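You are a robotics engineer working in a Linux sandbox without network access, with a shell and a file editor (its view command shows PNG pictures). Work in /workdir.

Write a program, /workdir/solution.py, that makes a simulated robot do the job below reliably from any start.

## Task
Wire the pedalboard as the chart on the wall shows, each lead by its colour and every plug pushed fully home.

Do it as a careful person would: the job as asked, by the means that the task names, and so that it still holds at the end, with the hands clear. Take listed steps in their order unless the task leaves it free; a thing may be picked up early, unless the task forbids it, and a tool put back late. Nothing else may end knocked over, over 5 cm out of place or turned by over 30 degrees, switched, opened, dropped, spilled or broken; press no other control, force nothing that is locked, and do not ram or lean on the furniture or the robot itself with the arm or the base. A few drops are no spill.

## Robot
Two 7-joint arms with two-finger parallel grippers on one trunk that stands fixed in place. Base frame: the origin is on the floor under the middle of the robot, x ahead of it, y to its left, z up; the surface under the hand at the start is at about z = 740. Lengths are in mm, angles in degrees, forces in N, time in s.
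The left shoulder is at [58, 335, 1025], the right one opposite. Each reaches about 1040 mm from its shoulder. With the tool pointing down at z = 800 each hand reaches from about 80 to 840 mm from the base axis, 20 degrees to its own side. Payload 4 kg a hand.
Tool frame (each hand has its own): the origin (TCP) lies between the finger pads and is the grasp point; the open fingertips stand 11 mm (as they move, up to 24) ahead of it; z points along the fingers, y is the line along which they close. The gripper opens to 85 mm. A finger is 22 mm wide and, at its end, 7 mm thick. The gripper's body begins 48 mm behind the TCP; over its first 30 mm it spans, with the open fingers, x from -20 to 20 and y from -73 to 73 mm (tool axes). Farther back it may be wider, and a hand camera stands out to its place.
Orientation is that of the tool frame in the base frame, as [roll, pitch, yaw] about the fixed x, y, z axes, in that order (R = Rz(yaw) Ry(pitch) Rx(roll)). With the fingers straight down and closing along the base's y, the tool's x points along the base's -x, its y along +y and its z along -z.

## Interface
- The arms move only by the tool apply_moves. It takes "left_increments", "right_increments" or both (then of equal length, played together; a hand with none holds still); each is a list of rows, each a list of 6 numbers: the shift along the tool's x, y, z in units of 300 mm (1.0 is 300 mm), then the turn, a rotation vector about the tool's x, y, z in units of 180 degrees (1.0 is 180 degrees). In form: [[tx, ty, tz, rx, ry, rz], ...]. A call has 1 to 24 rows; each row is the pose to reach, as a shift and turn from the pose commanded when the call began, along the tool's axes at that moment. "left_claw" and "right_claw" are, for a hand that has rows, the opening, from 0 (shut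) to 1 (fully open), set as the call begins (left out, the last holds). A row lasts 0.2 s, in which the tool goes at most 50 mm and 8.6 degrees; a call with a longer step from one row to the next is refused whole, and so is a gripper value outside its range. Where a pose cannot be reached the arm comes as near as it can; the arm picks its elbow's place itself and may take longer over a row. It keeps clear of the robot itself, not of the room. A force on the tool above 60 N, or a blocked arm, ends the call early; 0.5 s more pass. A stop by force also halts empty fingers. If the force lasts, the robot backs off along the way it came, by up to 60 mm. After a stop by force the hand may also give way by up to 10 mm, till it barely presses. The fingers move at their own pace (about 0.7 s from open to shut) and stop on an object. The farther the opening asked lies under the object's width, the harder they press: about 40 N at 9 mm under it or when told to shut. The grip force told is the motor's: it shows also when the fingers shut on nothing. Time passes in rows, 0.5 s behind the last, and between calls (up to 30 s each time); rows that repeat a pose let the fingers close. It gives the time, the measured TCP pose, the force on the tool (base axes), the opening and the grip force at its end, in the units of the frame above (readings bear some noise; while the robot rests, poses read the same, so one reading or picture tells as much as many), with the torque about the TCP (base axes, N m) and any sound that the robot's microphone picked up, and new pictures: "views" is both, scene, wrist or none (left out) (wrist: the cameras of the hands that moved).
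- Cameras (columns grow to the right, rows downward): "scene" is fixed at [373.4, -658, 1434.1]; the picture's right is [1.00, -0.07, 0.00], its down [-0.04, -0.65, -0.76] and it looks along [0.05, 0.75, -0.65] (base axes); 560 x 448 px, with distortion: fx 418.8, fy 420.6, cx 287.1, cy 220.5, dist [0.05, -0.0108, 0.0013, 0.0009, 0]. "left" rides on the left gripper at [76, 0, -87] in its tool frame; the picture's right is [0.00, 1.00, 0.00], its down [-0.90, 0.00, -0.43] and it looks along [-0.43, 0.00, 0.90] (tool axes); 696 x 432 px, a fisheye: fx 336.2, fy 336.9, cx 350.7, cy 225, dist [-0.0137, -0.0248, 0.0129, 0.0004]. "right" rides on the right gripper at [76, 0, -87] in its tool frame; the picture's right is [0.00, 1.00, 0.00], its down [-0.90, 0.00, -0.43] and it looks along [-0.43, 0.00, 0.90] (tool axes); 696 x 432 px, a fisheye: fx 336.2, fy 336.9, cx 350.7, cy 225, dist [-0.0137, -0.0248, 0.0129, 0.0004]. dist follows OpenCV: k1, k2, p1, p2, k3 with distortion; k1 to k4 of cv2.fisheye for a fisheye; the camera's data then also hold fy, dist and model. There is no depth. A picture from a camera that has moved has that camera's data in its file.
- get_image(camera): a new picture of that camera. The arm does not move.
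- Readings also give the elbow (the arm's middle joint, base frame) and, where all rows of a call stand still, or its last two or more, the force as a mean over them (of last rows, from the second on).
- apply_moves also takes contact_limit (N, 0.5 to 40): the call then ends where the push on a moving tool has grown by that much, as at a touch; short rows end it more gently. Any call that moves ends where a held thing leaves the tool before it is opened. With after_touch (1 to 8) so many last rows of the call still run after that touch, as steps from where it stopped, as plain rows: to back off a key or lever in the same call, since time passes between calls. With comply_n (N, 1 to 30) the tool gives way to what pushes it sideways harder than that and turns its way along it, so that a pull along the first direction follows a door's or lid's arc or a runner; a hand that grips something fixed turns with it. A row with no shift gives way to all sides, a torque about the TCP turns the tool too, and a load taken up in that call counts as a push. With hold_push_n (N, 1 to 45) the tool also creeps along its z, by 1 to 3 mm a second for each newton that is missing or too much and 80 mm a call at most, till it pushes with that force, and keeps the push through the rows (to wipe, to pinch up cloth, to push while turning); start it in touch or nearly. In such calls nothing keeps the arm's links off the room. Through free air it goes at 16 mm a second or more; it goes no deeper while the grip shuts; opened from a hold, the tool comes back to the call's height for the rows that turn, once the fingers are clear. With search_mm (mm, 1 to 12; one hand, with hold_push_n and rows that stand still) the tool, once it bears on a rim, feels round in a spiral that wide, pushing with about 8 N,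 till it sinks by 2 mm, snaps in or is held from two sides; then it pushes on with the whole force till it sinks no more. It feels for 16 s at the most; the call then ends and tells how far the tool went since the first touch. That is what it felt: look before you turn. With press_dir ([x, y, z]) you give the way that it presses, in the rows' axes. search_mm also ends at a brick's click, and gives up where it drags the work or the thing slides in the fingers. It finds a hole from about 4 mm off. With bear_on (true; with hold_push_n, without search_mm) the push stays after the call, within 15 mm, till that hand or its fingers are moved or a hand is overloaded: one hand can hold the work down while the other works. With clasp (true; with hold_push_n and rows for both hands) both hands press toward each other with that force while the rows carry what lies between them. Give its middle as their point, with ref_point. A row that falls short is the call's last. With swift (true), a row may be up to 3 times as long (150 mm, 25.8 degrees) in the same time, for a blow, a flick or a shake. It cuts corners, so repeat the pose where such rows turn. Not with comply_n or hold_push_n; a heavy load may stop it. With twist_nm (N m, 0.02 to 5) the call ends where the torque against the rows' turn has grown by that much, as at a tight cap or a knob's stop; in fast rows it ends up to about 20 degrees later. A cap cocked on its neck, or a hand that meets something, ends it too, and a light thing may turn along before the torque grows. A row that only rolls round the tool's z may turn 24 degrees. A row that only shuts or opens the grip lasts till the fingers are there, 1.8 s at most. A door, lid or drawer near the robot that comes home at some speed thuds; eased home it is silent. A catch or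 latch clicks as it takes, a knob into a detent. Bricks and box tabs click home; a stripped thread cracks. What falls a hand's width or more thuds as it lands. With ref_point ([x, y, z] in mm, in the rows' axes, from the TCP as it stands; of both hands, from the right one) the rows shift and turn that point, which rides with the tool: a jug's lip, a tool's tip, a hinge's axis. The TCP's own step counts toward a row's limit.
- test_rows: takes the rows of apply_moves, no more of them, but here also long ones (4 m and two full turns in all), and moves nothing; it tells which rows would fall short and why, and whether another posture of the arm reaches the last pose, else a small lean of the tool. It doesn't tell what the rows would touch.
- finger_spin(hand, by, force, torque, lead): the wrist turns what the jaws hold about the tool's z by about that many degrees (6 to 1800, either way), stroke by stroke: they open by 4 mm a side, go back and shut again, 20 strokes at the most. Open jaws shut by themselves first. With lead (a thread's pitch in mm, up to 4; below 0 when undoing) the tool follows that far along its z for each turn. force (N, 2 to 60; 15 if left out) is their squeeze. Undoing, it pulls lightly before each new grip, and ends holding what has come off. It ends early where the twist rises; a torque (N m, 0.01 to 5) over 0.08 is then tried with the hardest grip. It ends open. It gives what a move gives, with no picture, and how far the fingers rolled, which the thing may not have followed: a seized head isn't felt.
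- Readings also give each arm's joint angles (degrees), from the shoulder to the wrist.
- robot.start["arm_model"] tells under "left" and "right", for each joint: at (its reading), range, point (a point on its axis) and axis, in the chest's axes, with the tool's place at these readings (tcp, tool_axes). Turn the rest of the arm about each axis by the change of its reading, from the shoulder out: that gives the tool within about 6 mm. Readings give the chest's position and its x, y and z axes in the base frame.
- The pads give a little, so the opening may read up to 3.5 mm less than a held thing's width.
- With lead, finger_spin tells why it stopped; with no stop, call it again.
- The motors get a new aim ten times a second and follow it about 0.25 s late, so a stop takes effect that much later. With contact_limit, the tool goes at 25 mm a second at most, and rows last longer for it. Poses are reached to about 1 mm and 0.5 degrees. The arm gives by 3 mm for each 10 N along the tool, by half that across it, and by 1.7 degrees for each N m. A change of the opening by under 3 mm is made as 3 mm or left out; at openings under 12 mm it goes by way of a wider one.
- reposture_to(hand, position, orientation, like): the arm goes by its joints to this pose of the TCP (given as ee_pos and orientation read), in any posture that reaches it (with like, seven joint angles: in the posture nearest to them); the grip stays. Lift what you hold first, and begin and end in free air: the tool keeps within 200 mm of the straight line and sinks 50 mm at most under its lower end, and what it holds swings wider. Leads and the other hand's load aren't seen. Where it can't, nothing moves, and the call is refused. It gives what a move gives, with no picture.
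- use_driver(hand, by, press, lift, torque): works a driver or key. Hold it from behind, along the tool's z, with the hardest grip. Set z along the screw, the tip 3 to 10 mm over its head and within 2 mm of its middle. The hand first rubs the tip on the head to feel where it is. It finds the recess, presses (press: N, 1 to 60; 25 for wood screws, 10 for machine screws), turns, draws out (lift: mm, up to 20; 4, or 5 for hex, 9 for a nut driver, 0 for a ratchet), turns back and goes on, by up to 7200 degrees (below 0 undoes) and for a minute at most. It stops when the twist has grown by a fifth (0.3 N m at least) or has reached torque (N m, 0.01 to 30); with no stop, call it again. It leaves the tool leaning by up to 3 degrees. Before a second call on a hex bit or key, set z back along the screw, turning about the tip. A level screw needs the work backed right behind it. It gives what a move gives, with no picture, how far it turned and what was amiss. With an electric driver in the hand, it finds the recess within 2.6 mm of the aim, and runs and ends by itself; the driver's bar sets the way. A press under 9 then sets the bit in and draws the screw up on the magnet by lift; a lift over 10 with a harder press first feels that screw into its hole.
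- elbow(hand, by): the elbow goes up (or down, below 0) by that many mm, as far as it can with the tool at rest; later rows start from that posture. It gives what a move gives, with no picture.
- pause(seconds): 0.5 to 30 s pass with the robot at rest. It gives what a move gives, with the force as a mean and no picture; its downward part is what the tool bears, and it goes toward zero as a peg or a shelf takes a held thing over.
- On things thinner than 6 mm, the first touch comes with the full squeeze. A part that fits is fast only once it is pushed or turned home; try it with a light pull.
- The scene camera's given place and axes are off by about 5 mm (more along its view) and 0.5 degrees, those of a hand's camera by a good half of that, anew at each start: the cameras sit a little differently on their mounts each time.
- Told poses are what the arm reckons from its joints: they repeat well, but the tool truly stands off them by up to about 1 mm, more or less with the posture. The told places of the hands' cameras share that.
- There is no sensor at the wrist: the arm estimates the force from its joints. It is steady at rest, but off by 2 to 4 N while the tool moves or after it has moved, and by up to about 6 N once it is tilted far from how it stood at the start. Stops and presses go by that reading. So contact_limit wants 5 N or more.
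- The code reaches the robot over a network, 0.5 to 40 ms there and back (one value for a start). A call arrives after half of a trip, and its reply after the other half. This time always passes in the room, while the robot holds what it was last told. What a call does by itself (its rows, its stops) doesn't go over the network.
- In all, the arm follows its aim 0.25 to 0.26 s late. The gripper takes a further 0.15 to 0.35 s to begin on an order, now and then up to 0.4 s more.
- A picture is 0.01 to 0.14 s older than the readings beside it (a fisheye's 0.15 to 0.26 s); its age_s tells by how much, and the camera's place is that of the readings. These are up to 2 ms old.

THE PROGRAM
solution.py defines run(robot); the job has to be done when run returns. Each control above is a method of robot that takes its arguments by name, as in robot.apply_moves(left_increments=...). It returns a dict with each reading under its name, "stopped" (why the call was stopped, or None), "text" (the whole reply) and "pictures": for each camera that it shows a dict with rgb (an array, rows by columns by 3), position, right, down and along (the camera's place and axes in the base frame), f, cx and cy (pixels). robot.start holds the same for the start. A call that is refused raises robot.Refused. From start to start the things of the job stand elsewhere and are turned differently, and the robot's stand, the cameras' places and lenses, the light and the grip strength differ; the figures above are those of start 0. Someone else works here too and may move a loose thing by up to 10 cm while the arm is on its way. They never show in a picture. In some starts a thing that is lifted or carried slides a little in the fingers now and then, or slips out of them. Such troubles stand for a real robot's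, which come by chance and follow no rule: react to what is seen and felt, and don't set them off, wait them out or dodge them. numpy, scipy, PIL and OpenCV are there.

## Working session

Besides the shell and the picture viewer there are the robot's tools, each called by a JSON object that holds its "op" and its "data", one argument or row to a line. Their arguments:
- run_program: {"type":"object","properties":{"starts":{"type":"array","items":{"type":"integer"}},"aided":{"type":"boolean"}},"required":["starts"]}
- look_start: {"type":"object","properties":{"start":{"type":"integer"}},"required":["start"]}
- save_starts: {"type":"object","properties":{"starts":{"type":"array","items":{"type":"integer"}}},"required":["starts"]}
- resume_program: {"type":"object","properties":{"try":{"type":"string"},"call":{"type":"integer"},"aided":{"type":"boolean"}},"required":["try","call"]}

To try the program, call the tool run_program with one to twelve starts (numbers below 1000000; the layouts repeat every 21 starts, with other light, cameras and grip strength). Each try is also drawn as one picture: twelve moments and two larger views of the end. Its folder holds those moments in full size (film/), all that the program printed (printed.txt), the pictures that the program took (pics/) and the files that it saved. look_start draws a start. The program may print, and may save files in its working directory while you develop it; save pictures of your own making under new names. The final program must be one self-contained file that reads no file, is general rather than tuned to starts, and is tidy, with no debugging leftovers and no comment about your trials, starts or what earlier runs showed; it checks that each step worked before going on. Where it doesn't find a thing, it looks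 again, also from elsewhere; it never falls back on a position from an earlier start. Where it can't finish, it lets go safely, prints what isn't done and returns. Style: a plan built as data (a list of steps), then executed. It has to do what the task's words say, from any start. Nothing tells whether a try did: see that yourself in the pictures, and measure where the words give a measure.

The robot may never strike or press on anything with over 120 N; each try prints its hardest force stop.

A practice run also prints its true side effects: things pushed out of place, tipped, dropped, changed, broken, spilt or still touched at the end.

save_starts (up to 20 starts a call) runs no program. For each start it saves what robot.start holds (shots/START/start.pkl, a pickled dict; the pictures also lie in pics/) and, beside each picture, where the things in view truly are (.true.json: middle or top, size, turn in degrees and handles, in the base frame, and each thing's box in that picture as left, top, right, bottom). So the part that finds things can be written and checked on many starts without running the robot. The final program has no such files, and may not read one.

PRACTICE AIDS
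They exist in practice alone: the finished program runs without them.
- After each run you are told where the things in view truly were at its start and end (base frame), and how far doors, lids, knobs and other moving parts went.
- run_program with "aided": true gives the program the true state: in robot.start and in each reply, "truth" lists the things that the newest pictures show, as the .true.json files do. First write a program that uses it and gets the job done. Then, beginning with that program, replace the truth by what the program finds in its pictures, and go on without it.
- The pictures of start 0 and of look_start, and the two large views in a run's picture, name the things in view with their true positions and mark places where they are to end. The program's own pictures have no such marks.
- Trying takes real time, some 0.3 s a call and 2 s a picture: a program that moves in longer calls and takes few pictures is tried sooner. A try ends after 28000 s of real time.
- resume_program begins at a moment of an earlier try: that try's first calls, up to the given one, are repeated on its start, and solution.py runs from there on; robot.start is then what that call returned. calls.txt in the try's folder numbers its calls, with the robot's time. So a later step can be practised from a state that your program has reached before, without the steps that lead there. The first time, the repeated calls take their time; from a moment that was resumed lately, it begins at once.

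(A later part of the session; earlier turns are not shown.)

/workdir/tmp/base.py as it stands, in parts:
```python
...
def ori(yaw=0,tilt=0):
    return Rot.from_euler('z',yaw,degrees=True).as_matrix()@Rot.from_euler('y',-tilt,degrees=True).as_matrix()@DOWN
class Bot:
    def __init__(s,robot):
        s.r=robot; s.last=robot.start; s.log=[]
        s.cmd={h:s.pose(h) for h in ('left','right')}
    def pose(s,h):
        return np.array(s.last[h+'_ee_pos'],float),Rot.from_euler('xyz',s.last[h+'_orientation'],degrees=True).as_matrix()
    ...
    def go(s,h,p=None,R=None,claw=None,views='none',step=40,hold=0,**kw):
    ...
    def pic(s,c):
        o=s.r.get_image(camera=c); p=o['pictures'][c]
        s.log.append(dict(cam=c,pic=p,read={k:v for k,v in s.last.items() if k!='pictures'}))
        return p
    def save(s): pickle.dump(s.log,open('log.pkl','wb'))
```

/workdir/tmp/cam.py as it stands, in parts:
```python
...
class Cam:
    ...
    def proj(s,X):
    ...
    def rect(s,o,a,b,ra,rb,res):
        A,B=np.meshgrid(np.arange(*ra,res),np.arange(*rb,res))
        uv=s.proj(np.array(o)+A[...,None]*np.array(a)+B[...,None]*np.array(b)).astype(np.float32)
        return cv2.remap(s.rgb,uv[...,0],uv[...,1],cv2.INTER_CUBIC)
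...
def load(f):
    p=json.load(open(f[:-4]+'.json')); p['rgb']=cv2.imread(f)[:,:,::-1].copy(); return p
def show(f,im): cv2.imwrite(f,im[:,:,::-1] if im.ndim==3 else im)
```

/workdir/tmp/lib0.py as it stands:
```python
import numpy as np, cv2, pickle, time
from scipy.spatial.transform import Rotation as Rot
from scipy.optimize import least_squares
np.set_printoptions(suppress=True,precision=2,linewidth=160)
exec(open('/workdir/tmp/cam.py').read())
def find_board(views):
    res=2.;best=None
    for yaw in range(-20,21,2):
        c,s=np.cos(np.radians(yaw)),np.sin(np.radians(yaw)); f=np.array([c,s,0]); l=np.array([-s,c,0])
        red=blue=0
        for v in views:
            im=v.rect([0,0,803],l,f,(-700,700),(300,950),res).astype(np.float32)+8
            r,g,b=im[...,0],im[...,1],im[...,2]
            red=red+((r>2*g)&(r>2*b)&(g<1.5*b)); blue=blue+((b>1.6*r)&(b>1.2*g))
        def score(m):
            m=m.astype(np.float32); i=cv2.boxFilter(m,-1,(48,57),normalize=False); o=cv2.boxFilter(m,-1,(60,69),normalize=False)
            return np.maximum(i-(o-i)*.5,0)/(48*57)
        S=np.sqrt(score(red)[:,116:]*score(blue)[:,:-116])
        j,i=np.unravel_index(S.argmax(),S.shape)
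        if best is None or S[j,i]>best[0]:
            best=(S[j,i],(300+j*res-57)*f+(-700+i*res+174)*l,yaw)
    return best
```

{"op": "run_program", "data": {
  "starts": [0,5,8]
}}

```text
start 0: the program ran to its end; ended at 65 s after 58 calls; force stops 0; side effects: none; picture: runs/004_start0/film.png
truly, at the start (base frame, mm): yellow patch lead middle [359.0, 150.0, 744.0]; yellow patch plug middle [455.0, 211.0, 747.0], turned -69.0 degrees; yellow patch plug middle [473.0, 162.0, 747.0], turned -71.0 degrees; green patch lead middle [310.0, -102.0, 743.0]; green patch plug middle [390.0, -22.0, 747.0], turned -58.0 degrees; green patch plug middle [418.0, -66.0, 747.0], turned -58.0 degrees; orange power lead middle [336.0, 104.0, 744.0]; orange power plug middle [438.0, 92.0, 746.0], turned -110.0 degrees; orange power plug middle [423.0, 45.0, 746.0], turned -113.0 degrees; purple power lead middle [342.0, -245.0, 743.0]; purple power plug middle [424.0, -179.0, 746.0], turned -66.0 degrees; purple power plug middle [445.0, -227.0, 746.0], turned -66.0 degrees; knurled bushing nut middle [271.0, -315.0, 755.0], turned -90.0 degrees; knurled bushing nut middle [271.0, -355.0, 755.0], turned -90.0 degrees; bushing holder middle [271.0, -375.0, 747.0], turned -90.0 degrees; door lever middle [772.0, 661.0, 1021.0], turned to -0.0 degrees (shut 0.0, open 40.0)
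truly, at the end (base frame, mm): yellow patch lead middle [359.0, 150.0, 744.0]; yellow patch plug middle [455.0, 211.0, 747.0], turned -69.0 degrees; yellow patch plug middle [473.0, 162.0, 747.0], turned -71.0 degrees; green patch lead middle [310.0, -102.0, 743.0]; green patch plug middle [390.0, -22.0, 747.0], turned -58.0 degrees; green patch plug middle [418.0, -66.0, 747.0], turned -58.0 degrees; orange power lead middle [336.0, 104.0, 744.0]; orange power plug middle [438.0, 92.0, 746.0], turned -110.0 degrees; orange power plug middle [423.0, 45.0, 746.0], turned -113.0 degrees; purple power lead middle [342.0, -245.0, 743.0]; purple power plug middle [424.0, -179.0, 746.0], turned -66.0 degrees; purple power plug middle [445.0, -227.0, 746.0], turned -66.0 degrees; knurled bushing nut middle [271.0, -395.0, 755.0], turned -90.0 degrees; knurled bushing nut middle [271.0, -435.0, 755.0], turned -90.0 degrees; knurled bushing nut middle [271.0, -355.0, 755.0], turned -90.0 degrees; bushing holder middle [271.0, -375.0, 747.0], turned -90.0 degrees
truly, parts that move: door lever turns from 0 (shut) to 40 (open) degrees: -0 at the start, -0 to -0 on the way, -0 at the end
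483.  14. 800.] got [482.9  13.5 799.6] rot err 0.22 F [-0.9, -0.2, -0.5] w 85.2 0.0 None
left t 22.6 want [423.  74. 900.] got [423.1  73.5 899.8] rot err 0.31 F [-1.0, -0.6, -0.4] w 85.2 0.0 None
left t 25.4 want [443.  74. 950.] got [443.   73.4 950. ] rot err 0.37 F [-1.3, -0.3, -0.2] w 85.2 0.1 None
left t 26.8 want [393.  74. 850.] got [392.1  74.1 849.5] rot err 0.22 F [0.1, -2.0, -1.6] w 85.2 0.0 None
left t 29.4 want [393.  74. 850.] got [392.6  74.  850. ] rot err 0.22 F [0.4, -0.9, -0.6] w 14.4 0.0 None
left t 31.7 want [393.  74. 850.] got [392.6  74.  850. ] rot err 0.22 F [0.2, -0.8, -0.7] w 0.0 29.0 None
left t 33.1 want [ 393.   74. 1000.] got [393.7  74.5 999.7] rot err 0.25 F [0.0, -1.2, -0.9] w 85.2 0.0 None
left t 35.9 want [ 400.  450. 1000.] got [ 400.1  449.8 1000.3] rot err 0.14 F [0.2, -0.3, -1.2] w 85.2 0.2 None
right t 38.7 want [473. -96. 870.] got [472.6 -95.2 869.8] rot err 0.20 F [0.0, 0.8, 0.8] w 85.2 0.1 None
right t 40.2 want [473.  14. 870.] got [473.2  14.1 869.8] rot err 0.14 F [-0.7, -0.1, 2.1] w 85.2 0.0 None
right t 41.6 want [433. -46. 830.] got [433.4 -46.2 830.3] rot err 0.10 F [0.3, 1.8, 1.9] w 85.2 0.1 None
right t 43.4 want [473. -46. 850.] got [473.6 -46.4 850.2] rot err 0.22 F [-0.6, 1.0, 2.8] w 85.2 0.1 None
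right t 45.9 want [473. -46. 850.] got [472.8 -45.7 849.9] rot err 0.22 F [-1.1, -0.2, 2.5] w 85.2 0.1 None
right t 47.9 want [483. -46. 800.] got [482.9 -46.1 800. ] rot err 0.25 F [0.8, 0.2, 0.6] w 85.2 0.1 None
right t 49.1 want [ 483. -106.  800.] got [ 483.6 -106.7  800.5] rot err 0.20 F [0.2, 0.6, 0.5] w 85.2 0.0 None
right t 50.5 want [483.  14. 800.] got [482.6  14.2 800.1] rot err 0.22 F [1.0, 0.8, 1.5] w 85.2 0.1 None
right t 52.3 want [423. -46. 900.] got [422.7 -46.1 900.3] rot err 0.39 F [-1.3, 3.4, 2.4] w 85.2 0.1 None
right t 54.7 want [443. -46. 950.] got [443.  -45.7 950. ] rot err 0.14 F [0.8, 0.8, 0.8] w 85.2 0.0 None
right t 56.0 want [393. -46. 850.] got [392.9 -46.6 849.8] rot err 0.24 F [-0.3, 0.6, 0.3] w 85.2 0.1 None
right t 58.8 want [393. -46. 850.] got [393.  -46.6 850. ] rot err 0.22 F [-0.3, 0.5, 0.1] w 13.9 0.2 None
right t 61.0 want [393. -46. 850.] got [393.  -46.6 850. ] rot err 0.22 F [-0.2, 0.5, 0.2] w 0.0 32.5 None
right t 62.5 want [ 393.  -46. 1000.] got [392.8 -46.1 999.8] rot err 0.30 F [0.4, 0.3, 0.1] w 85.2 0.1 None
right t 64.8 want [ 400. -400. 1000.] got [ 399.6 -400.4 1000.4] rot err 0.30 F [-0.7, 0.2, 0.1] w 85.2 0.0 None
[543.  14.   0.] 69.38781309127808

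start 5: the program ran to its end; ended at 63 s after 58 calls; force stops 0; side effects: none; picture: runs/004_start5/film.png
truly, at the start (base frame, mm): yellow patch lead middle [289.0, 199.0, 743.0]; yellow patch plug middle [394.0, 243.0, 747.0], turned -80.0 degrees; yellow patch plug middle [403.0, 192.0, 747.0], turned -80.0 degrees; green patch lead middle [383.0, -123.0, 743.0]; green patch plug middle [487.0, -78.0, 747.0], turned -80.0 degrees; green patch plug middle [497.0, -129.0, 747.0], turned -80.0 degrees; orange power lead middle [288.0, 87.0, 743.0]; orange power plug middle [383.0, 130.0, 746.0], turned -80.0 degrees; orange power plug middle [392.0, 79.0, 746.0], turned -80.0 degrees; purple power lead middle [368.0, -273.0, 748.0]; purple power plug middle [445.0, -206.0, 746.0], turned -63.0 degrees; purple power plug middle [469.0, -252.0, 746.0], turned -63.0 degrees; knurled bushing nut middle [271.0, -315.0, 755.0], turned -90.0 degrees; knurled bushing nut middle [271.0, -355.0, 755.0], turned -90.0 degrees; bushing holder middle [271.0, -375.0, 747.0], turned -90.0 degrees; knurled bushing nut middle [271.0, -395.0, 755.0], turned -90.0 degrees
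truly, at the end (base frame, mm): yellow patch lead middle [289.0, 199.0, 743.0]; yellow patch plug middle [394.0, 243.0, 747.0], turned -80.0 degrees; yellow patch plug middle [403.0, 192.0, 747.0], turned -80.0 degrees; green patch lead middle [383.0, -123.0, 743.0]; green patch plug middle [487.0, -78.0, 747.0], turned -80.0 degrees; green patch plug middle [497.0, -129.0, 747.0], turned -80.0 degrees; orange power lead middle [288.0, 87.0, 743.0]; orange power plug middle [383.0, 130.0, 746.0], turned -80.0 degrees; orange power plug middle [392.0, 79.0, 746.0], turned -80.0 degrees; purple power lead middle [368.0, -273.0, 748.0]; purple power plug middle [445.0, -206.0, 746.0], turned -63.0 degrees; purple power plug middle [469.0, -252.0, 746.0], turned -63.0 degrees; knurled bushing nut middle [271.0, -395.0, 755.0], turned -90.0 degrees; knurled bushing nut middle [271.0, -435.0, 755.0], turned -90.0 degrees; knurled bushing nut middle [271.0, -355.0, 755.0], turned -90.0 degrees; bushing holder middle [271.0, -375.0, 747.0], turned -90.0 degrees
truly, parts that move: door lever turns from 0 (shut) to 40 (open) degrees: -0 at the start, -0 to -0 on the way, -0 at the end
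t [483.  18. 800.] got [483.   17.3 800.3] rot err 0.14 F [-0.3, -0.5, 1.2] w 85.3 0.1 None
left t 21.5 want [423.  78. 900.] got [422.8  77.7 900.2] rot err 0.08 F [1.2, 1.9, 3.2] w 85.3 0.0 None
left t 24.1 want [443.  78. 950.] got [442.7  77.9 950.7] rot err 0.22 F [-1.6, 1.0, 0.0] w 85.3 0.0 None
left t 25.4 want [393.  78. 850.] got [392.5  78.2 849.7] rot err 0.30 F [-1.3, -1.9, -0.5] w 85.3 0.1 None
left t 28.2 want [393.  78. 850.] got [392.5  78.1 849.8] rot err 0.24 F [-1.1, -1.9, -0.5] w 14.4 0.0 None
left t 30.3 want [393.  78. 850.] got [392.5  78.1 849.8] rot err 0.24 F [-1.1, -1.9, -0.2] w 0.0 31.5 None
left t 31.7 want [ 393.   78. 1000.] got [ 393.2   78.1 1000.2] rot err 0.25 F [1.3, -0.9, -0.6] w 85.3 0.0 None
left t 35.1 want [ 400.  450. 1000.] got [400.5 449.4 999.7] rot err 0.24 F [-0.1, 0.4, 0.5] w 85.3 0.1 None
right t 37.8 want [473. -92. 870.] got [472.7 -91.8 869.3] rot err 0.30 F [1.0, 0.3, 0.0] w 85.3 0.0 None
right t 39.1 want [473.  18. 870.] got [472.3  17.8 869.5] rot err 0.30 F [1.4, 0.5, 0.9] w 85.3 0.1 None
right t 40.5 want [433. -42. 830.] got [433.1 -42.  830.3] rot err 0.26 F [0.7, 1.6, -0.5] w 85.3 0.1 None
right t 42.2 want [473. -42. 850.] got [472.9 -42.4 850. ] rot err 0.30 F [1.0, 0.9, -0.6] w 85.3 0.0 None
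right t 44.8 want [473. -42. 850.] got [472.9 -42.5 849.5] rot err 0.22 F [-0.1, 1.0, 0.9] w 85.3 0.0 None
right t 46.7 want [483. -42. 800.] got [482.5 -42.5 800.3] rot err 0.24 F [0.2, 0.7, 1.1] w 85.3 0.1 None
right t 47.8 want [ 483. -102.  800.] got [ 482.4 -101.9  799.4] rot err 0.20 F [0.7, 0.6, -0.1] w 85.3 0.0 None
right t 49.1 want [483.  18. 800.] got [482.6  18.2 799.7] rot err 0.26 F [0.1, 1.1, -0.5] w 85.3 0.1 None
right t 50.8 want [423. -42. 900.] got [422.3 -42.2 900.2] rot err 0.30 F [0.9, 2.1, -0.2] w 85.3 0.0 None
right t 53.0 want [443. -42. 950.] got [443.5 -42.5 950. ] rot err 0.35 F [0.7, 0.2, 0.0] w 85.3 0.0 None
right t 54.4 want [393. -42. 850.] got [392.5 -42.5 849.5] rot err 0.22 F [0.9, 0.6, -0.3] w 85.3 0.0 None
right t 56.9 want [393. -42. 850.] got [392.5 -42.5 850. ] rot err 0.22 F [0.8, 0.0, -0.6] w 14.0 0.0 None
right t 59.0 want [393. -42. 850.] got [392.5 -42.5 850. ] rot err 0.22 F [0.8, 0.1, -0.6] w 0.0 35.0 None
right t 60.4 want [ 393.  -42. 1000.] got [392.9 -42.6 999.9] rot err 0.28 F [0.3, 0.4, -0.5] w 85.3 0.1 None
right t 62.7 want [ 400. -400. 1000.] got [ 399.9 -400.6 1000. ] rot err 0.37 F [0.8, 1.7, -0.7] w 85.3 0.1 None
[543.  18.   0.] 71.49951100349426

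start 8: the program ran to its end; ended at 66 s after 58 calls; force stops 0; side effects: none; picture: runs/004_start8/film.png
truly, at the start (base frame, mm): yellow patch lead middle [495.0, 204.0, 743.0]; yellow patch plug middle [609.0, 198.0, 747.0], turned -106.0 degrees; yellow patch plug middle [595.0, 148.0, 747.0], turned -106.0 degrees; green patch lead middle [465.0, 4.0, 743.0]; green patch plug middle [578.0, 15.0, 747.0], turned -97.0 degrees; green patch plug middle [571.0, -36.0, 747.0], turned -97.0 degrees; orange power lead middle [394.0, 167.0, 743.0]; orange power plug middle [496.0, 155.0, 746.0], turned -111.0 degrees; orange power plug middle [485.0, 117.0, 746.0], turned -105.0 degrees; purple power lead middle [382.0, -145.0, 743.0]; purple power plug middle [468.0, -86.0, 746.0], turned -70.0 degrees; purple power plug middle [486.0, -135.0, 746.0], turned -70.0 degrees; knurled bushing nut middle [371.0, -265.0, 755.0], turned -90.0 degrees; knurled bushing nut middle [371.0, -305.0, 755.0], turned -90.0 degrees; bushing holder middle [371.0, -325.0, 747.0], turned -90.0 degrees; knurled bushing nut middle [371.0, -345.0, 755.0], turned -90.0 degrees
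truly, at the end (base frame, mm): yellow patch lead middle [495.0, 204.0, 743.0]; yellow patch plug middle [609.0, 198.0, 747.0], turned -106.0 degrees; yellow patch plug middle [595.0, 148.0, 747.0], turned -106.0 degrees; green patch lead middle [465.0, 4.0, 743.0]; green patch plug middle [578.0, 15.0, 747.0], turned -97.0 degrees; green patch plug middle [571.0, -36.0, 747.0], turned -97.0 degrees; orange power lead middle [394.0, 167.0, 743.0]; orange power plug middle [496.0, 155.0, 746.0], turned -111.0 degrees; orange power plug middle [485.0, 117.0, 746.0], turned -105.0 degrees; purple power lead middle [382.0, -145.0, 743.0]; purple power plug middle [468.0, -86.0, 746.0], turned -70.0 degrees; purple power plug middle [486.0, -135.0, 746.0], turned -70.0 degrees; knurled bushing nut middle [371.0, -385.0, 755.0], turned -90.0 degrees; knurled bushing nut middle [371.0, -345.0, 755.0], turned -90.0 degrees; white string guide middle [380.0, -450.0, 746.0], turned -90.0 degrees; knurled bushing nut middle [371.0, -305.0, 755.0], turned -90.0 degrees
9.  70. 800.] got [578.8  69.1 800. ] rot err 0.22 F [1.0, -0.9, 0.3] w 85.1 0.2 None
left t 22.8 want [519. 130. 900.] got [519.  129.2 900.3] rot err 0.36 F [0.2, -2.4, 0.7] w 85.1 0.1 None
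left t 25.4 want [539. 130. 950.] got [539.  129.3 950.2] rot err 0.14 F [0.6, -1.0, 1.1] w 85.1 0.0 None
left t 26.8 want [489. 130. 850.] got [488.8 129.6 850.2] rot err 0.10 F [1.2, -2.1, 1.9] w 85.1 0.1 None
left t 29.6 want [489. 130. 850.] got [488.9 129.5 850.4] rot err 0.10 F [1.2, -2.2, 2.0] w 14.3 0.0 None
left t 32.0 want [489. 130. 850.] got [488.9 129.5 850.4] rot err 0.10 F [1.1, -2.2, 2.1] w 0.0 25.2 None
left t 33.3 want [ 489.  130. 1000.] got [ 488.7  130.  1000.9] rot err 0.25 F [0.9, -2.8, 1.2] w 85.1 0.1 None
left t 35.7 want [ 400.  450. 1000.] got [ 399.   450.6 1000.1] rot err 0.37 F [0.8, -2.0, 1.7] w 85.1 0.2 None
right t 38.6 want [569. -40. 870.] got [569.1 -39.4 870. ] rot err 0.14 F [-1.2, 2.8, -1.2] w 85.1 0.1 None
right t 40.1 want [569.  70. 870.] got [569.   70.4 869.7] rot err 0.14 F [-2.1, 1.6, 1.3] w 85.1 0.0 None
right t 41.5 want [529.  10. 830.] got [528.5   9.8 830.5] rot err 0.23 F [-2.7, 1.8, -0.5] w 85.1 0.1 None
right t 43.3 want [569.  10. 850.] got [568.7  10.  850.2] rot err 0.30 F [-0.9, -0.2, 0.5] w 85.1 0.1 None
right t 45.9 want [569.  10. 850.] got [568.7  10.5 850.1] rot err 0.22 F [-0.5, 2.8, -0.8] w 85.1 0.1 None
right t 47.9 want [579.  10. 800.] got [579.    9.4 799.8] rot err 0.22 F [-1.6, 3.5, 1.6] w 85.1 0.1 None
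right t 49.1 want [579. -50. 800.] got [579.3 -50.4 800.3] rot err 0.16 F [-0.5, 2.6, 0.6] w 85.1 0.0 None
right t 50.6 want [579.  70. 800.] got [579.3  70.  800.1] rot err 0.19 F [-0.5, 2.9, 1.3] w 85.1 0.1 None
right t 52.4 want [519.  10. 900.] got [519.2  10.2 900.3] rot err 0.39 F [-1.1, 3.2, -0.2] w 85.1 0.1 None
right t 54.7 want [539.  10. 950.] got [538.9  10.1 949.5] rot err 0.17 F [-1.3, 2.4, 0.3] w 85.1 0.0 None
right t 56.3 want [489.  10. 850.] got [489.   10.2 850.1] rot err 0.17 F [-0.2, 2.3, -0.4] w 85.1 0.1 None
right t 59.0 want [489.  10. 850.] got [489.2  10.1 849.8] rot err 0.17 F [-0.1, 2.2, -0.5] w 14.1 0.0 None
right t 61.2 want [489.  10. 850.] got [489.2  10.  849.8] rot err 0.17 F [-0.1, 2.2, -0.5] w 0.0 27.8 None
right t 62.6 want [ 489.   10. 1000.] got [ 488.5    9.5 1000.4] rot err 0.24 F [0.0, 0.8, 0.3] w 85.1 0.0 None
right t 65.5 want [ 400. -400. 1000.] got [ 400.  -400.  1000.7] rot err 0.14 F [-0.5, 2.5, -0.9] w 85.1 0.1 None
[639.  70.   0.] 74.50743222236633
```

```bash
cd /workdir; cat > tmp/m1.py <<'E'
exec(open('/workdir/tmp/lib0.py').read())
L=pickle.load(open('runs/004_start0/log.pkl','rb'))
ims=[L[i]['pic']['rgb'] for i in (10,11,12,23,24,25)]
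ims=[cv2.resize(im[210:432,70:630],None,fx=1.4,fy=1.4,interpolation=cv2.INTER_CUBIC) for im in ims]
g=lambda im:(255*(im/255.)**.55).astype(np.uint8)
show('tmp/a.png',g(np.hstack([np.vstack(ims[:3]),np.vstack(ims[3:])])))
E
python3 tmp/m1.py
```

```text
(no output)
```

View /workdir/tmp/a.png

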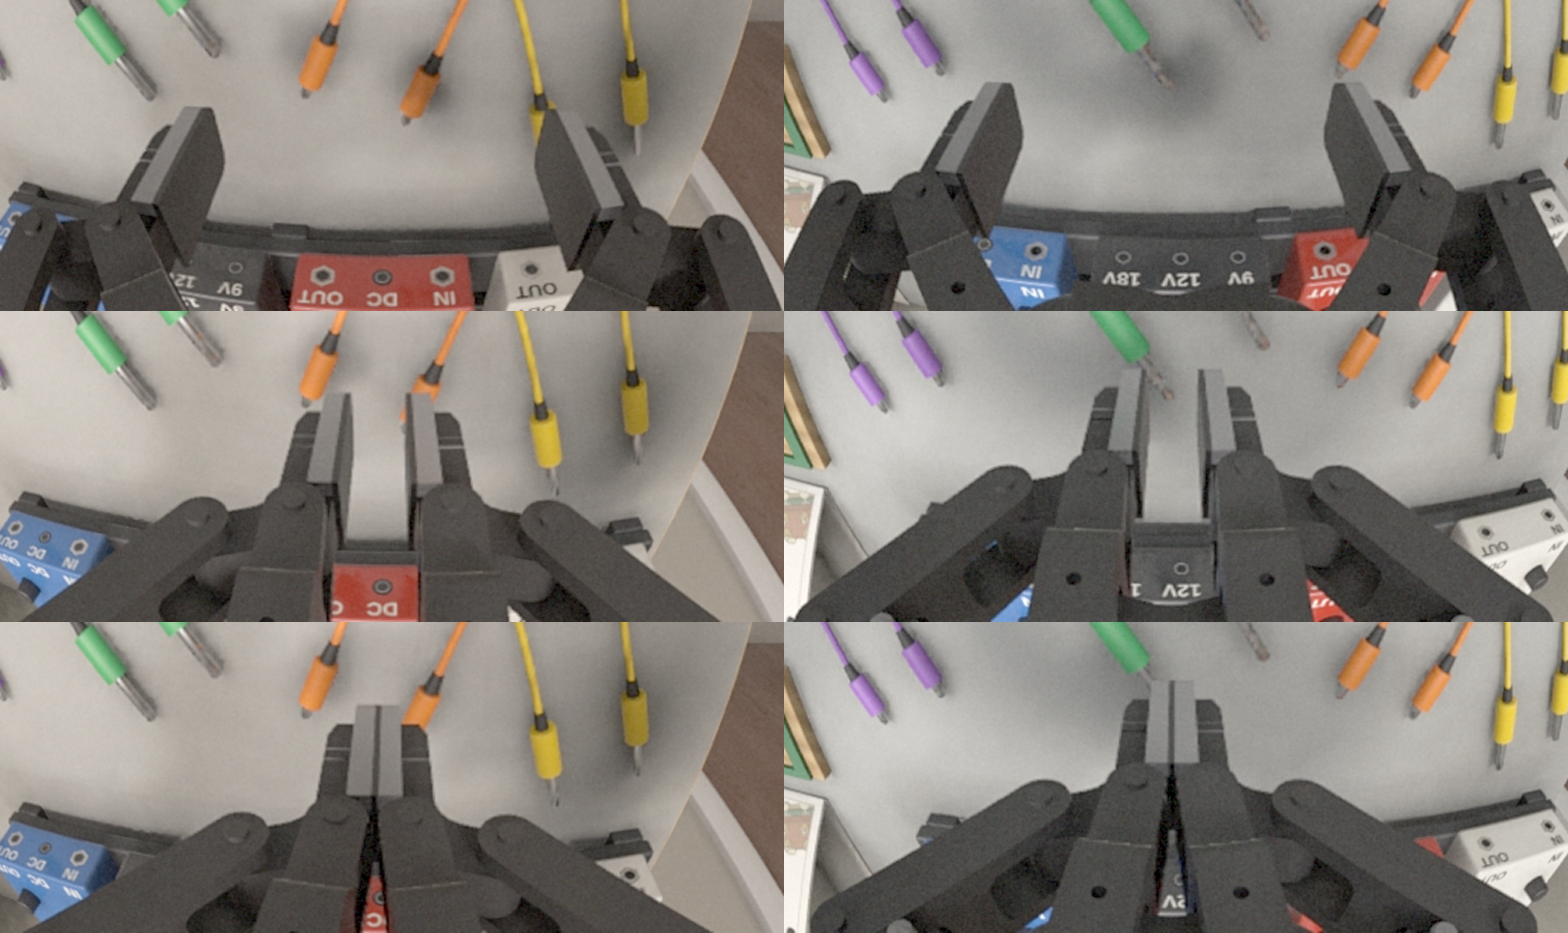

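```bash
cd /workdir; cat > tmp/ba.py <<'E'
exec(open('/workdir/tmp/lib0.py').read())
JY=np.array([206,142,91,58,25,-26,-58,-90,-141,-174,-207.]); KIND='hhhdhpppHdh'.lower()
RES=.25
def templ(kind):
    a=np.arange(-24,25)*RES; r=np.hypot(*np.meshgrid(a,a))
    if kind=='h': t=np.clip((r-3.0)/1.2,0,1); m=r<5.6
    else: t=np.exp(-((r-3.9)/.6)**2); m=r<(5.0 if kind=='d' else 6)
    return t.astype(np.float32),m.astype(np.float32)
TP={k:templ(k) for k in 'hdp'}
def ncc(im,k):
    t,m=TP[k]; n=m.sum(); t=(t-(t*m).sum()/n)*m; t/=np.linalg.norm(t)
    f=lambda a,b:cv2.matchTemplate(a,b,cv2.TM_CCORR)
    im=im-im.mean()
    return f(im,t)/np.sqrt(np.maximum(f(im*im,m)-f(im,m)**2/n,0)+n*1.0)
def axes(yaw):
    c,s=np.cos(np.radians(yaw)),np.sin(np.radians(yaw)); return np.array([c,s,0]),np.array([-s,c,0])
UP=np.array([0,0,1.])
def jacks(v,B,span=14):
    f,l=axes(B[3]); maps=[];n=int(span/RES)
    for y,k in zip(JY,KIND):
        o=B[:3]+y*l; e=span+6
        im=v.rect(o,l,UP,(-e,e+.01),(-e,e+.01),RES).astype(np.float32).mean(2)
        d=(o-v.p)/np.linalg.norm(o-v.p)
        maps.append(ncc(im,k)*(d@f>.3))
    S=sum(np.maximum(cv2.dilate(m,np.ones((9,9))),0)**4 for m in maps); S=cv2.GaussianBlur(S,(0,0),3)
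    j0,i0=np.unravel_index(S.argmax(),S.shape); out=[]
    for idx,m in enumerate(maps):
        w=10; a,b=max(j0-w,1),max(i0-w,1); sub=m[a:min(j0+w+1,2*n),b:min(i0+w+1,2*n)]
        j,i=np.unravel_index(sub.argmax(),sub.shape); j+=a;i+=b
        if m[j,i]<.6: continue
        pk=lambda a,b,c:.5*(a-c)/min(a-2*b+c,-1e-6)
        dj,di=pk(*m[j-1:j+2,i]),pk(*m[j,i-1:i+2])
        if max(abs(dj),abs(di))>1: continue
        X=B[:3]+(JY[idx]+(i+di-n)*RES)*l+(j+dj-n)*RES*UP
        out.append((idx,v.proj(X),m[j,i]))
    return out
def fit(pics,obs,B0,intr=False,fixz=None,dj=None):
    def cams(x):
        cs=[Cam(p,x[:6]) for p in pics]
        if intr:
            for c in cs: c.fx*=1+x[10]/100;c.fy*=1+x[10]/100;c.cx+=x[11];c.cy+=x[12]
        return cs
    def res(x):
        f,l=axes(x[9]); r=[]
        for c,ob in zip(cams(x),obs):
            for i,uv,s in ob: r.append(c.proj(x[6:9]+JY[i]*l)-uv)
        return np.concatenate(r)
    x0=np.r_[np.zeros(6),B0,np.zeros(3 if intr else 0)]
    s=least_squares(lambda x:np.r_[res(x),x[:3]/30,x[3:6]/5],x0,loss='soft_l1',f_scale=.7)
    return s.x,res(s.x).reshape(-1,2),cams(s.x)
if __name__=='__main__':
  for st,o in ((0,[543,14]),(5,[543,18]),(8,[639,70])):
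    L=pickle.load(open(f'runs/004_start{st}/log.pkl','rb'))
    for h in ('left','right'):
        pics=[l['pic'] for l in L if l['cam']==h][:11]
        B=np.array(o+[780,0.]); obs=[jacks(Cam(p),B) for p in pics]
        x,r,cs=fit(pics,obs,B)
        obs=[jacks(c,x[6:10],4) for c in cs]
        print(st,h,[len(o) for o in obs])
        for intr in (False,True):
            x,r,cs=fit(pics,obs,B,intr); print('  ',x,'rms',r.std(0),np.median(abs(r),0))
        x,r,cs=fit(pics,obs,B)
        k=0;pv=[];pj=[[] for _ in JY]
        for ob in obs:
            pv.append(np.median(r[k:k+len(ob)],0) if ob else [0,0])
            for (i,_,_),e in zip(ob,r[k:]): pj[i].append(e)
            k+=len(ob)
        print('  view',np.array(pv).T); print('  jack',np.array([np.median(e,0) if e else [0,0] for e in pj]).T)
E
python3 tmp/ba.py
```

```text
0 left [10, 11, 7, 9, 7, 6, 6, 9, 10, 6, 6]
   [  2.83  -2.86   3.54   0.12   0.39  -0.03 539.28  14.31 784.01  -0.07] rms [0.56 0.52] [0.27 0.33]
   [  2.78  -2.85   4.08   0.1    0.53  -0.04 539.22  14.36 783.99  -0.08  -0.2    0.68   0.16] rms [0.56 0.51] [0.27 0.32]
  view [[-0.27  0.01  1.44 -0.08 -0.04 -0.17 -0.1  -0.35  0.39 -0.24  0.84]
 [-0.4   0.61  0.08  0.17 -0.01  0.82 -0.62 -0.98  0.07  0.2  -0.09]]
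  jack [[-0.11 -0.1   0.09  0.05 -0.06  0.   -0.17 -0.04 -0.25 -0.12 -0.18]
 [-0.09  0.07 -0.02  0.1  -0.   -0.17 -0.35  0.25  0.2  -0.27  0.19]]
0 right [11, 11, 7, 9, 9, 5, 7, 9, 11, 6, 7]
   [  1.04   1.71  -1.38  -0.51   0.07   0.22 540.01  14.24 783.49  -0.15] rms [0.57 0.56] [0.38 0.35]
   [  0.97   1.79  -1.73  -0.56   0.12   0.22 540.03  14.24 783.54  -0.14   0.12   0.14   0.35] rms [0.57 0.56] [0.38 0.36]
  view [[ 0.07  0.48 -0.41 -0.46 -0.43  1.11  0.01 -0.68  0.16  0.47  0.48]
 [-1.02 -0.24  0.33  0.24  0.19  0.52  0.64 -1.    0.5   0.08 -0.29]]
  jack [[ 0.03  0.04  0.09 -0.08  0.25  0.26  0.25  0.15  0.05  0.05 -0.26]
 [-0.23  0.09  0.08  0.33  0.04  0.19  0.19  0.41 -0.04  0.    0.01]]
5 left [10, 11, 8, 9, 8, 6, 6, 8, 10, 6, 6]
   [ -2.37   2.34   0.47  -0.61  -0.11  -0.3  539.26  15.34 784.35   0.01] rms [0.53 0.49] [0.33 0.27]
   [ -2.49   2.44   1.23  -0.71  -0.27  -0.31 539.16  15.35 784.26   0.01  -0.28  -1.11   0.83] rms [0.52 0.48] [0.33 0.27]
  view [[-0.53 -0.22  0.16 -0.45  0.17 -0.01 -0.09  0.99  0.   -0.6   0.79]
 [-0.46  0.26  0.08  0.43  0.19 -0.35 -0.61 -0.25  0.15  0.26  0.09]]
  jack [[-0.01 -0.01 -0.08  0.11  0.08  0.03 -0.17 -0.28 -0.22  0.19 -0.  ]
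 [ 0.19  0.17  0.13  0.24  0.1   0.13  0.02  0.11 -0.08 -0.08 -0.12]]
5 right [11, 10, 7, 8, 10, 5, 8, 9, 11, 6, 6]
   [ -0.35  -1.91   0.93   0.43   0.17   0.31 539.94  14.77 783.47   0.03] rms [0.54 0.49] [0.23 0.28]
   [ -0.39  -1.97   0.71   0.48   0.04   0.32 539.97  14.75 783.5    0.03   0.08  -0.79  -0.42] rms [0.54 0.49] [0.23 0.28]
  view [[ 0.05 -0.23 -0.12 -0.17  0.07 -0.36 -0.59  0.02  0.1   1.35  1.02]
 [ 0.31 -0.82  0.26  0.12  0.02  0.93 -0.22 -0.71  0.47 -0.   -0.06]]
  jack [[-0.07 -0.05  0.09  0.06  0.14 -0.09 -0.04 -0.12 -0.04 -0.18 -0.14]
 [-0.04  0.15  0.02 -0.03 -0.01  0.11  0.06  0.17 -0.02 -0.02  0.07]]
8 left [10, 11, 9, 9, 8, 5, 6, 8, 10, 6, 6]
   [ -3.31  -0.65   0.14  -0.54   0.12  -0.03 640.22  65.5  783.26   0.08] rms [0.4 0.4] [0.3  0.22]
   [ -3.39  -0.56   0.77  -0.57   0.25  -0.04 640.15  65.56 783.25   0.08  -0.24   0.58   0.33] rms [0.4 0.4] [0.27 0.23]
  view [[-0.42  0.14  0.52 -0.22  0.11 -0.88  0.03 -0.08  0.28 -0.44  0.46]
 [-0.8  -0.11 -0.04  0.46  0.29 -0.64  0.15 -0.13  0.3   0.42 -0.13]]
  jack [[-0.1  -0.    0.04  0.14  0.02  0.22  0.04  0.15 -0.08  0.08  0.01]
 [ 0.09 -0.04 -0.04 -0.06 -0.1   0.04  0.14  0.02 -0.04 -0.1  -0.09]]
8 right [11, 11, 7, 8, 9, 5, 8, 9, 11, 7, 6]
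   [  0.45   1.34   3.38  -0.08   0.12  -0.18 640.3   65.77 782.9    0.12] rms [0.56 0.83] [0.37 0.67]
   [  0.41   1.28   3.05  -0.04  -0.11  -0.17 640.34  65.74 782.94   0.11   0.12  -1.31  -0.39] rms [0.57 0.82] [0.36 0.67]
  view [[-0.97 -0.28  0.18 -0.2   0.03 -0.19  0.47  0.55  0.32  1.01 -0.48]
 [-0.9  -0.69  1.27  0.53  0.63  2.06 -0.28 -0.85  0.76 -0.1  -0.15]]
  jack [[-0.02  0.17  0.13  0.19  0.1  -0.08 -0.17 -0.22 -0.21 -0.01 -0.05]
 [-0.22 -0.07 -0.02 -0.3  -0.25  0.17  0.07  0.59  0.02 -0.35  0.15]]
```

```bash
cd /workdir; cat > tmp/m1.py <<'E'
__name__='x'
exec(open('/workdir/tmp/ba.py').read())
rows=[];CORR={}
for st,o in ((0,[543,14]),(5,[543,18]),(8,[639,70])):
    L=pickle.load(open(f'runs/004_start{st}/log.pkl','rb'))
    for h in ('left','right'):
        LL=[l for l in L if l['cam']==h]; pics=[l['pic'] for l in LL][:11]
        B=np.array(o+[783,0.]); obs=[jacks(Cam(p),B) for p in pics]
        x,r,cs=fit(pics,obs,B); obs=[jacks(c,x[6:10],4) for c in cs]; x,r,cs=fit(pics,obs,B)
        CORR[st,h]=x
        row=[]
        for l,rg in zip(LL[10:13],[(-65,65),(-25,25),(-20,20)]):
            c=Cam(l['pic'],x[:6]); R=Rot.from_euler('xyz',l['read'][h+'_orientation'],degrees=True).as_matrix(); p=np.array(l['read'][h+'_ee_pos'])
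            im=c.rect(p+11*R[:,0],R[:,1],-R[:,2],rg,(-30,10),1/7); im=(255*(im/255.)**.6).astype(np.uint8)
            for z in (11,24): cv2.line(im,(0,(30-z)*7),(2000,(30-z)*7),(255,0,0))
            w=l['read'][h+'_grip_width']/2
            for y in (-w,w): cv2.line(im,(int(round((y-rg[0])*7)),0),(int(round((y-rg[0])*7)),999),(0,255,0))
            row.append(im[:210])
        rows.append(np.hstack(row))
show('tmp/a.png',np.vstack(rows)); pickle.dump(CORR,open('tmp/corr.pkl','wb'))
L=pickle.load(open('runs/003_start0/log.pkl','rb')); x=CORR[0,'right']
ims=[]
for k,P,yaw in ((10,[418,-66,747],32),(10,[390,-22,747],32),(4,[473,162,747],19),(11,[424,-179,746],24),(11,[445,-227,746],24),(3,[438,92,746],-20)):
    f,l=axes(yaw); im=Cam(L[k]['pic'],x[:6]).rect(P,f,l,(-40,40),(-12,12),.1)
    for t in range(-40,40,5): cv2.line(im,((t+40)*10,0),((t+40)*10,25 if t==0 else 15 if t%10==0 else 8),(255,0,0))
    ims.append(im)
show('tmp/b.png',np.hstack([np.vstack(ims[:3]),np.vstack(ims[3:])]))
E
python3 tmp/m1.py
```

```text
(no output)
```

View /workdir/tmp/a.png

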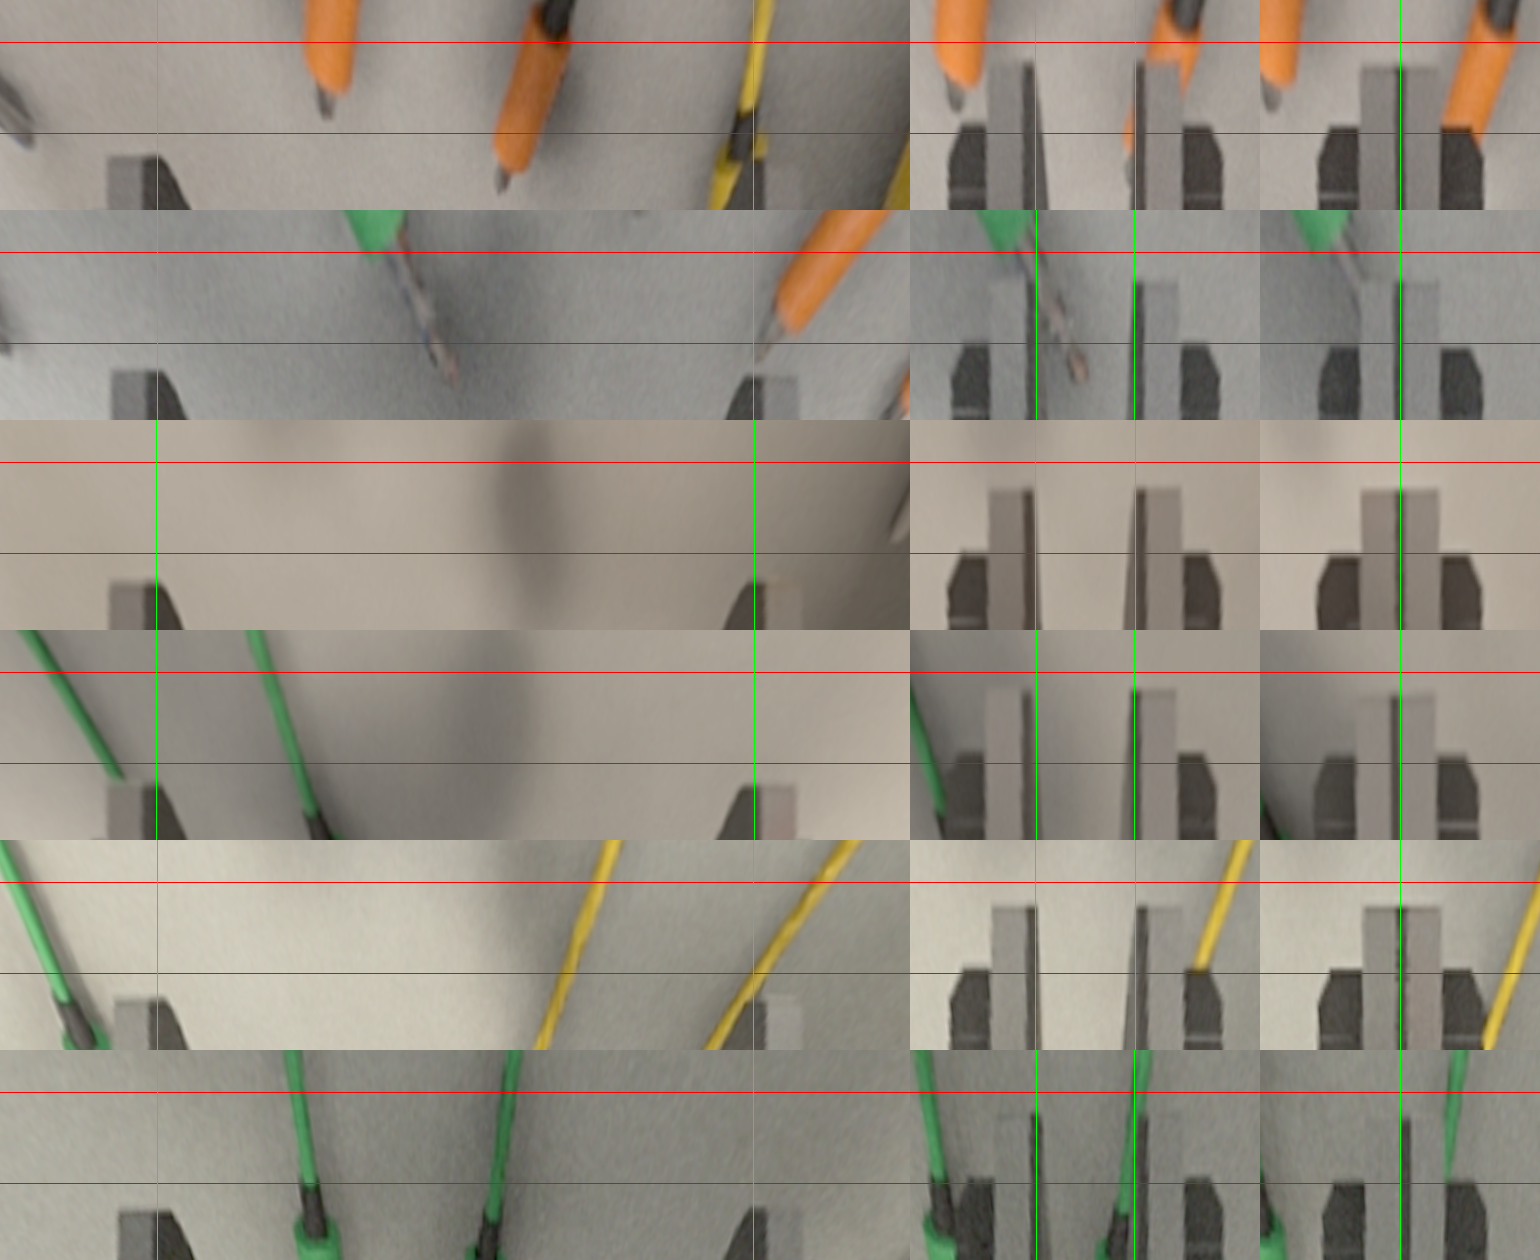

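View /workdir/tmp/b.png

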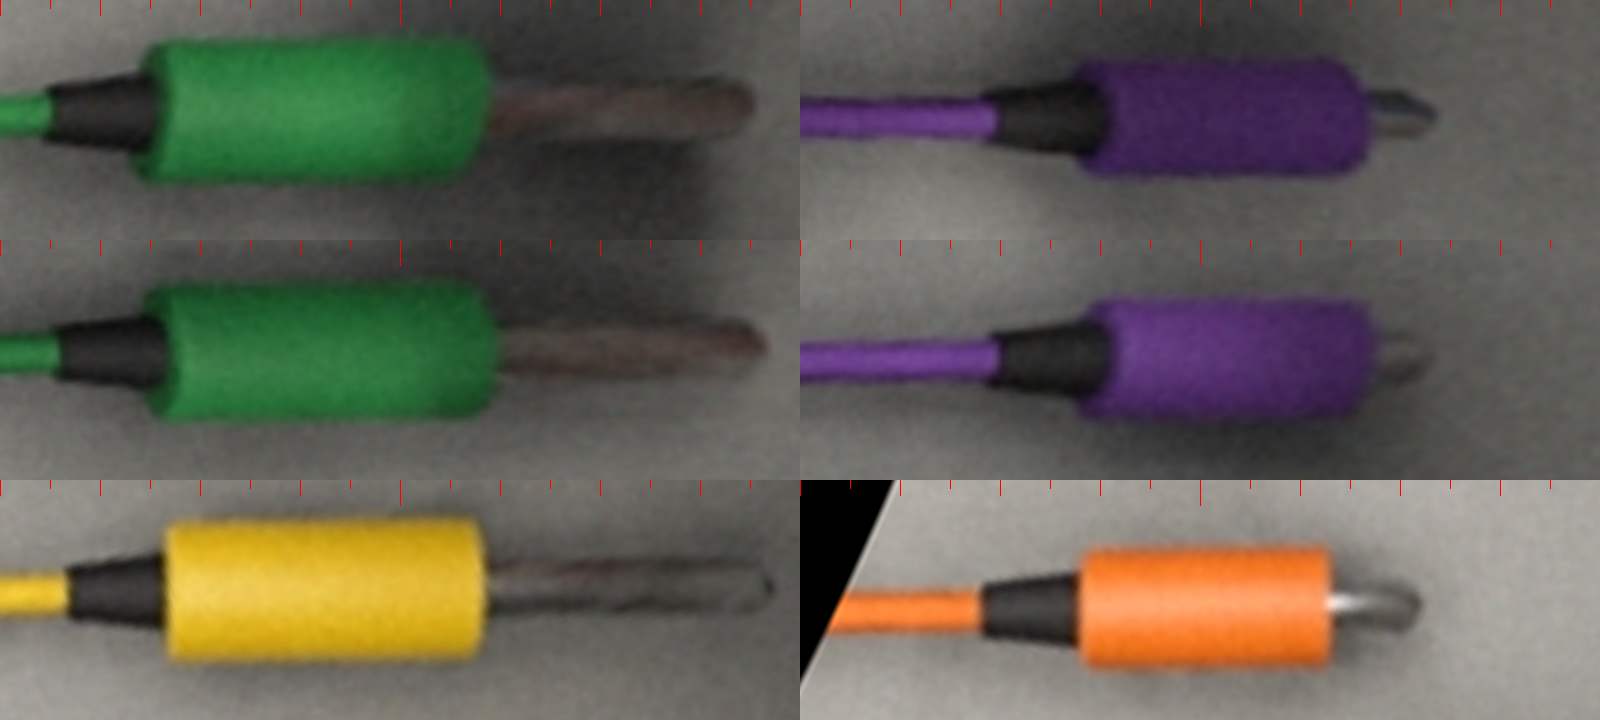

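```bash
cd /workdir; sed -i "s/^        print(h,'t',o\['time'\].*/        if s.verbose: print(h[0],o['time'],'cmd',np.round(p,1),'got',q,o[h+'_orientation'],'F',o[h+'_ft_force'],'T',o[h+'_wrist_torque'],'w',o[h+'_grip_width'],o[h+'_grasp_force'],o['stopped'],{k:v for k,v in o.items() if 'sound' in k or 'hear' in k},file=s.f,flush=True)/; s/s.log=\[\]/s.log=[]; s.verbose=True; s.f=open('log.txt','w')/" tmp/base.py
cat tmp/lib0.py tmp/base.py > solution.py; cat >> solution.py <<'E'
def run(robot):
    b=Bot(robot); t0=time.time(); h='right'
    P=lambda *a:print(*a,file=b.f,flush=True)
    b.go('left',[400,450,1000],ori())
    b.go(h,[480,-130,790],ori(),claw=14/85,hold=3)
    b.go(h,[480,-130,770]);b.go(h,[480,-130,755],step=1,contact_limit=6); P(b.last['text'])
    b.go(h,[480,-130,800])
    for c,yaw,back,fr,pin,r,jy in (([418,-66],32,9,16,28,7,-141),([445,-227],24,2,15,9,6,-174)):
        d=np.array([np.cos(np.radians(yaw)),np.sin(np.radians(yaw)),0]); g=np.r_[c,0]-back*d
        b.go(h,g+[0,0,830],ori(yaw),claw=30/85); b.go(h,g+[0,0,790]); b.pic(h)
        b.go(h,g+[0,0,763],step=10,hold=1); b.go(h,claw=0.,hold=5); b.pic(h); zt=b.pose(h)[0][2]-740-r
        b.go(h,g+[0,0,810],step=15,hold=1); b.pic(h)
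        J=np.array([540,14.3+jy,783.5+zt]); e=np.array([1.,0,0]); x0=J-e*(fr+pin)
        b.go(h,x0-e*30,ori(0),step=20,hold=1); b.pic(h)
        b.go(h,x0-e*5,step=10,hold=1); b.pic(h)
        for s in list(range(-1,10,2))+list(range(12,pin-2,4))+[pin-2,pin,pin+2,pin+4,pin+6]:
            if s<=pin+6:
                o=b.go(h,x0+e*s,hold=2); P('   s',s,[l for l in o['text'].split('\n') if ':' not in l or 'sound' in l or 'micro' in l])
                if o['stopped'] or abs(o[h+'_ft_force'][0])>35: break
        b.pic(h); b.go(h,b.pose(h)[0],hold=1); b.go(h,claw=22/85,hold=4); b.pic(h)
        b.go(h,b.pose(h)[0]+[-3,0,40],step=15); b.pic(h); b.go(h,b.pose(h)[0]+[-30,0,20],claw=1.); b.pic(h)
    b.save(); print(time.time()-t0)
E
```

```text
(no output)
```

{"op": "run_program", "data": {
  "starts": [0]
}}

```text
start 0: the program ran to its end; ended at 69 s after 71 calls; force stops 0; side effects: none; picture: runs/005_start0/film.png
truly, at the start (base frame, mm): yellow patch lead middle [359.0, 150.0, 744.0]; yellow patch plug middle [455.0, 211.0, 747.0], turned -69.0 degrees; yellow patch plug middle [473.0, 162.0, 747.0], turned -71.0 degrees; green patch lead middle [310.0, -102.0, 743.0]; green patch plug middle [390.0, -22.0, 747.0], turned -58.0 degrees; green patch plug middle [418.0, -66.0, 747.0], turned -58.0 degrees; orange power lead middle [336.0, 104.0, 744.0]; orange power plug middle [438.0, 92.0, 746.0], turned -110.0 degrees; orange power plug middle [423.0, 45.0, 746.0], turned -113.0 degrees; purple power lead middle [342.0, -245.0, 743.0]; purple power plug middle [424.0, -179.0, 746.0], turned -66.0 degrees; purple power plug middle [445.0, -227.0, 746.0], turned -66.0 degrees; knurled bushing nut middle [271.0, -315.0, 755.0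], turned -90.0 degrees; knurled bushing nut middle [271.0, -355.0, 755.0], turned -90.0 degrees; bushing holder middle [271.0, -375.0, 747.0], turned -90.0 degrees; door lever middle [772.0, 661.0, 1021.0], turned to -0.0 degrees (shut 0.0, open 40.0)
truly, at the end (base frame, mm): yellow patch lead middle [359.0, 150.0, 744.0]; yellow patch plug middle [455.0, 211.0, 747.0], turned -69.0 degrees; yellow patch plug middle [473.0, 162.0, 747.0], turned -71.0 degrees; green patch lead middle [396.0, -135.0, 755.0]; green patch plug middle [393.0, -8.0, 747.0], turned -20.0 degrees; green patch plug middle [533.0, -126.0, 783.0], turned -90.0 degrees; orange power lead middle [336.0, 104.0, 744.0]; orange power plug middle [438.0, 92.0, 746.0], turned -110.0 degrees; orange power plug middle [423.0, 45.0, 746.0], turned -113.0 degrees; purple power lead middle [411.0, -173.0, 753.0]; purple power plug middle [484.0, -123.0, 746.0], turned -82.0 degrees; purple power plug middle [523.0, -160.0, 782.0], turned -88.0 degrees; knurled bushing nut middle [271.0, -315.0, 755.0], turned -90.0 degrees; knurled bushing nut middle [271.0, -355.0, 755.0], turned -90.0 degrees; bushing holder middle [271.0, -375.0, 747.0], turned -90.0 degrees; knurled bushing nut middle [271.0, -395.0, 755.0], turned -90.0 degrees
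truly, parts that move: door lever turns from 0 (shut) to 40 (open) degrees: -0 at the start, -0 to -0 on the way, -0 at the end
107.92886662483215
```

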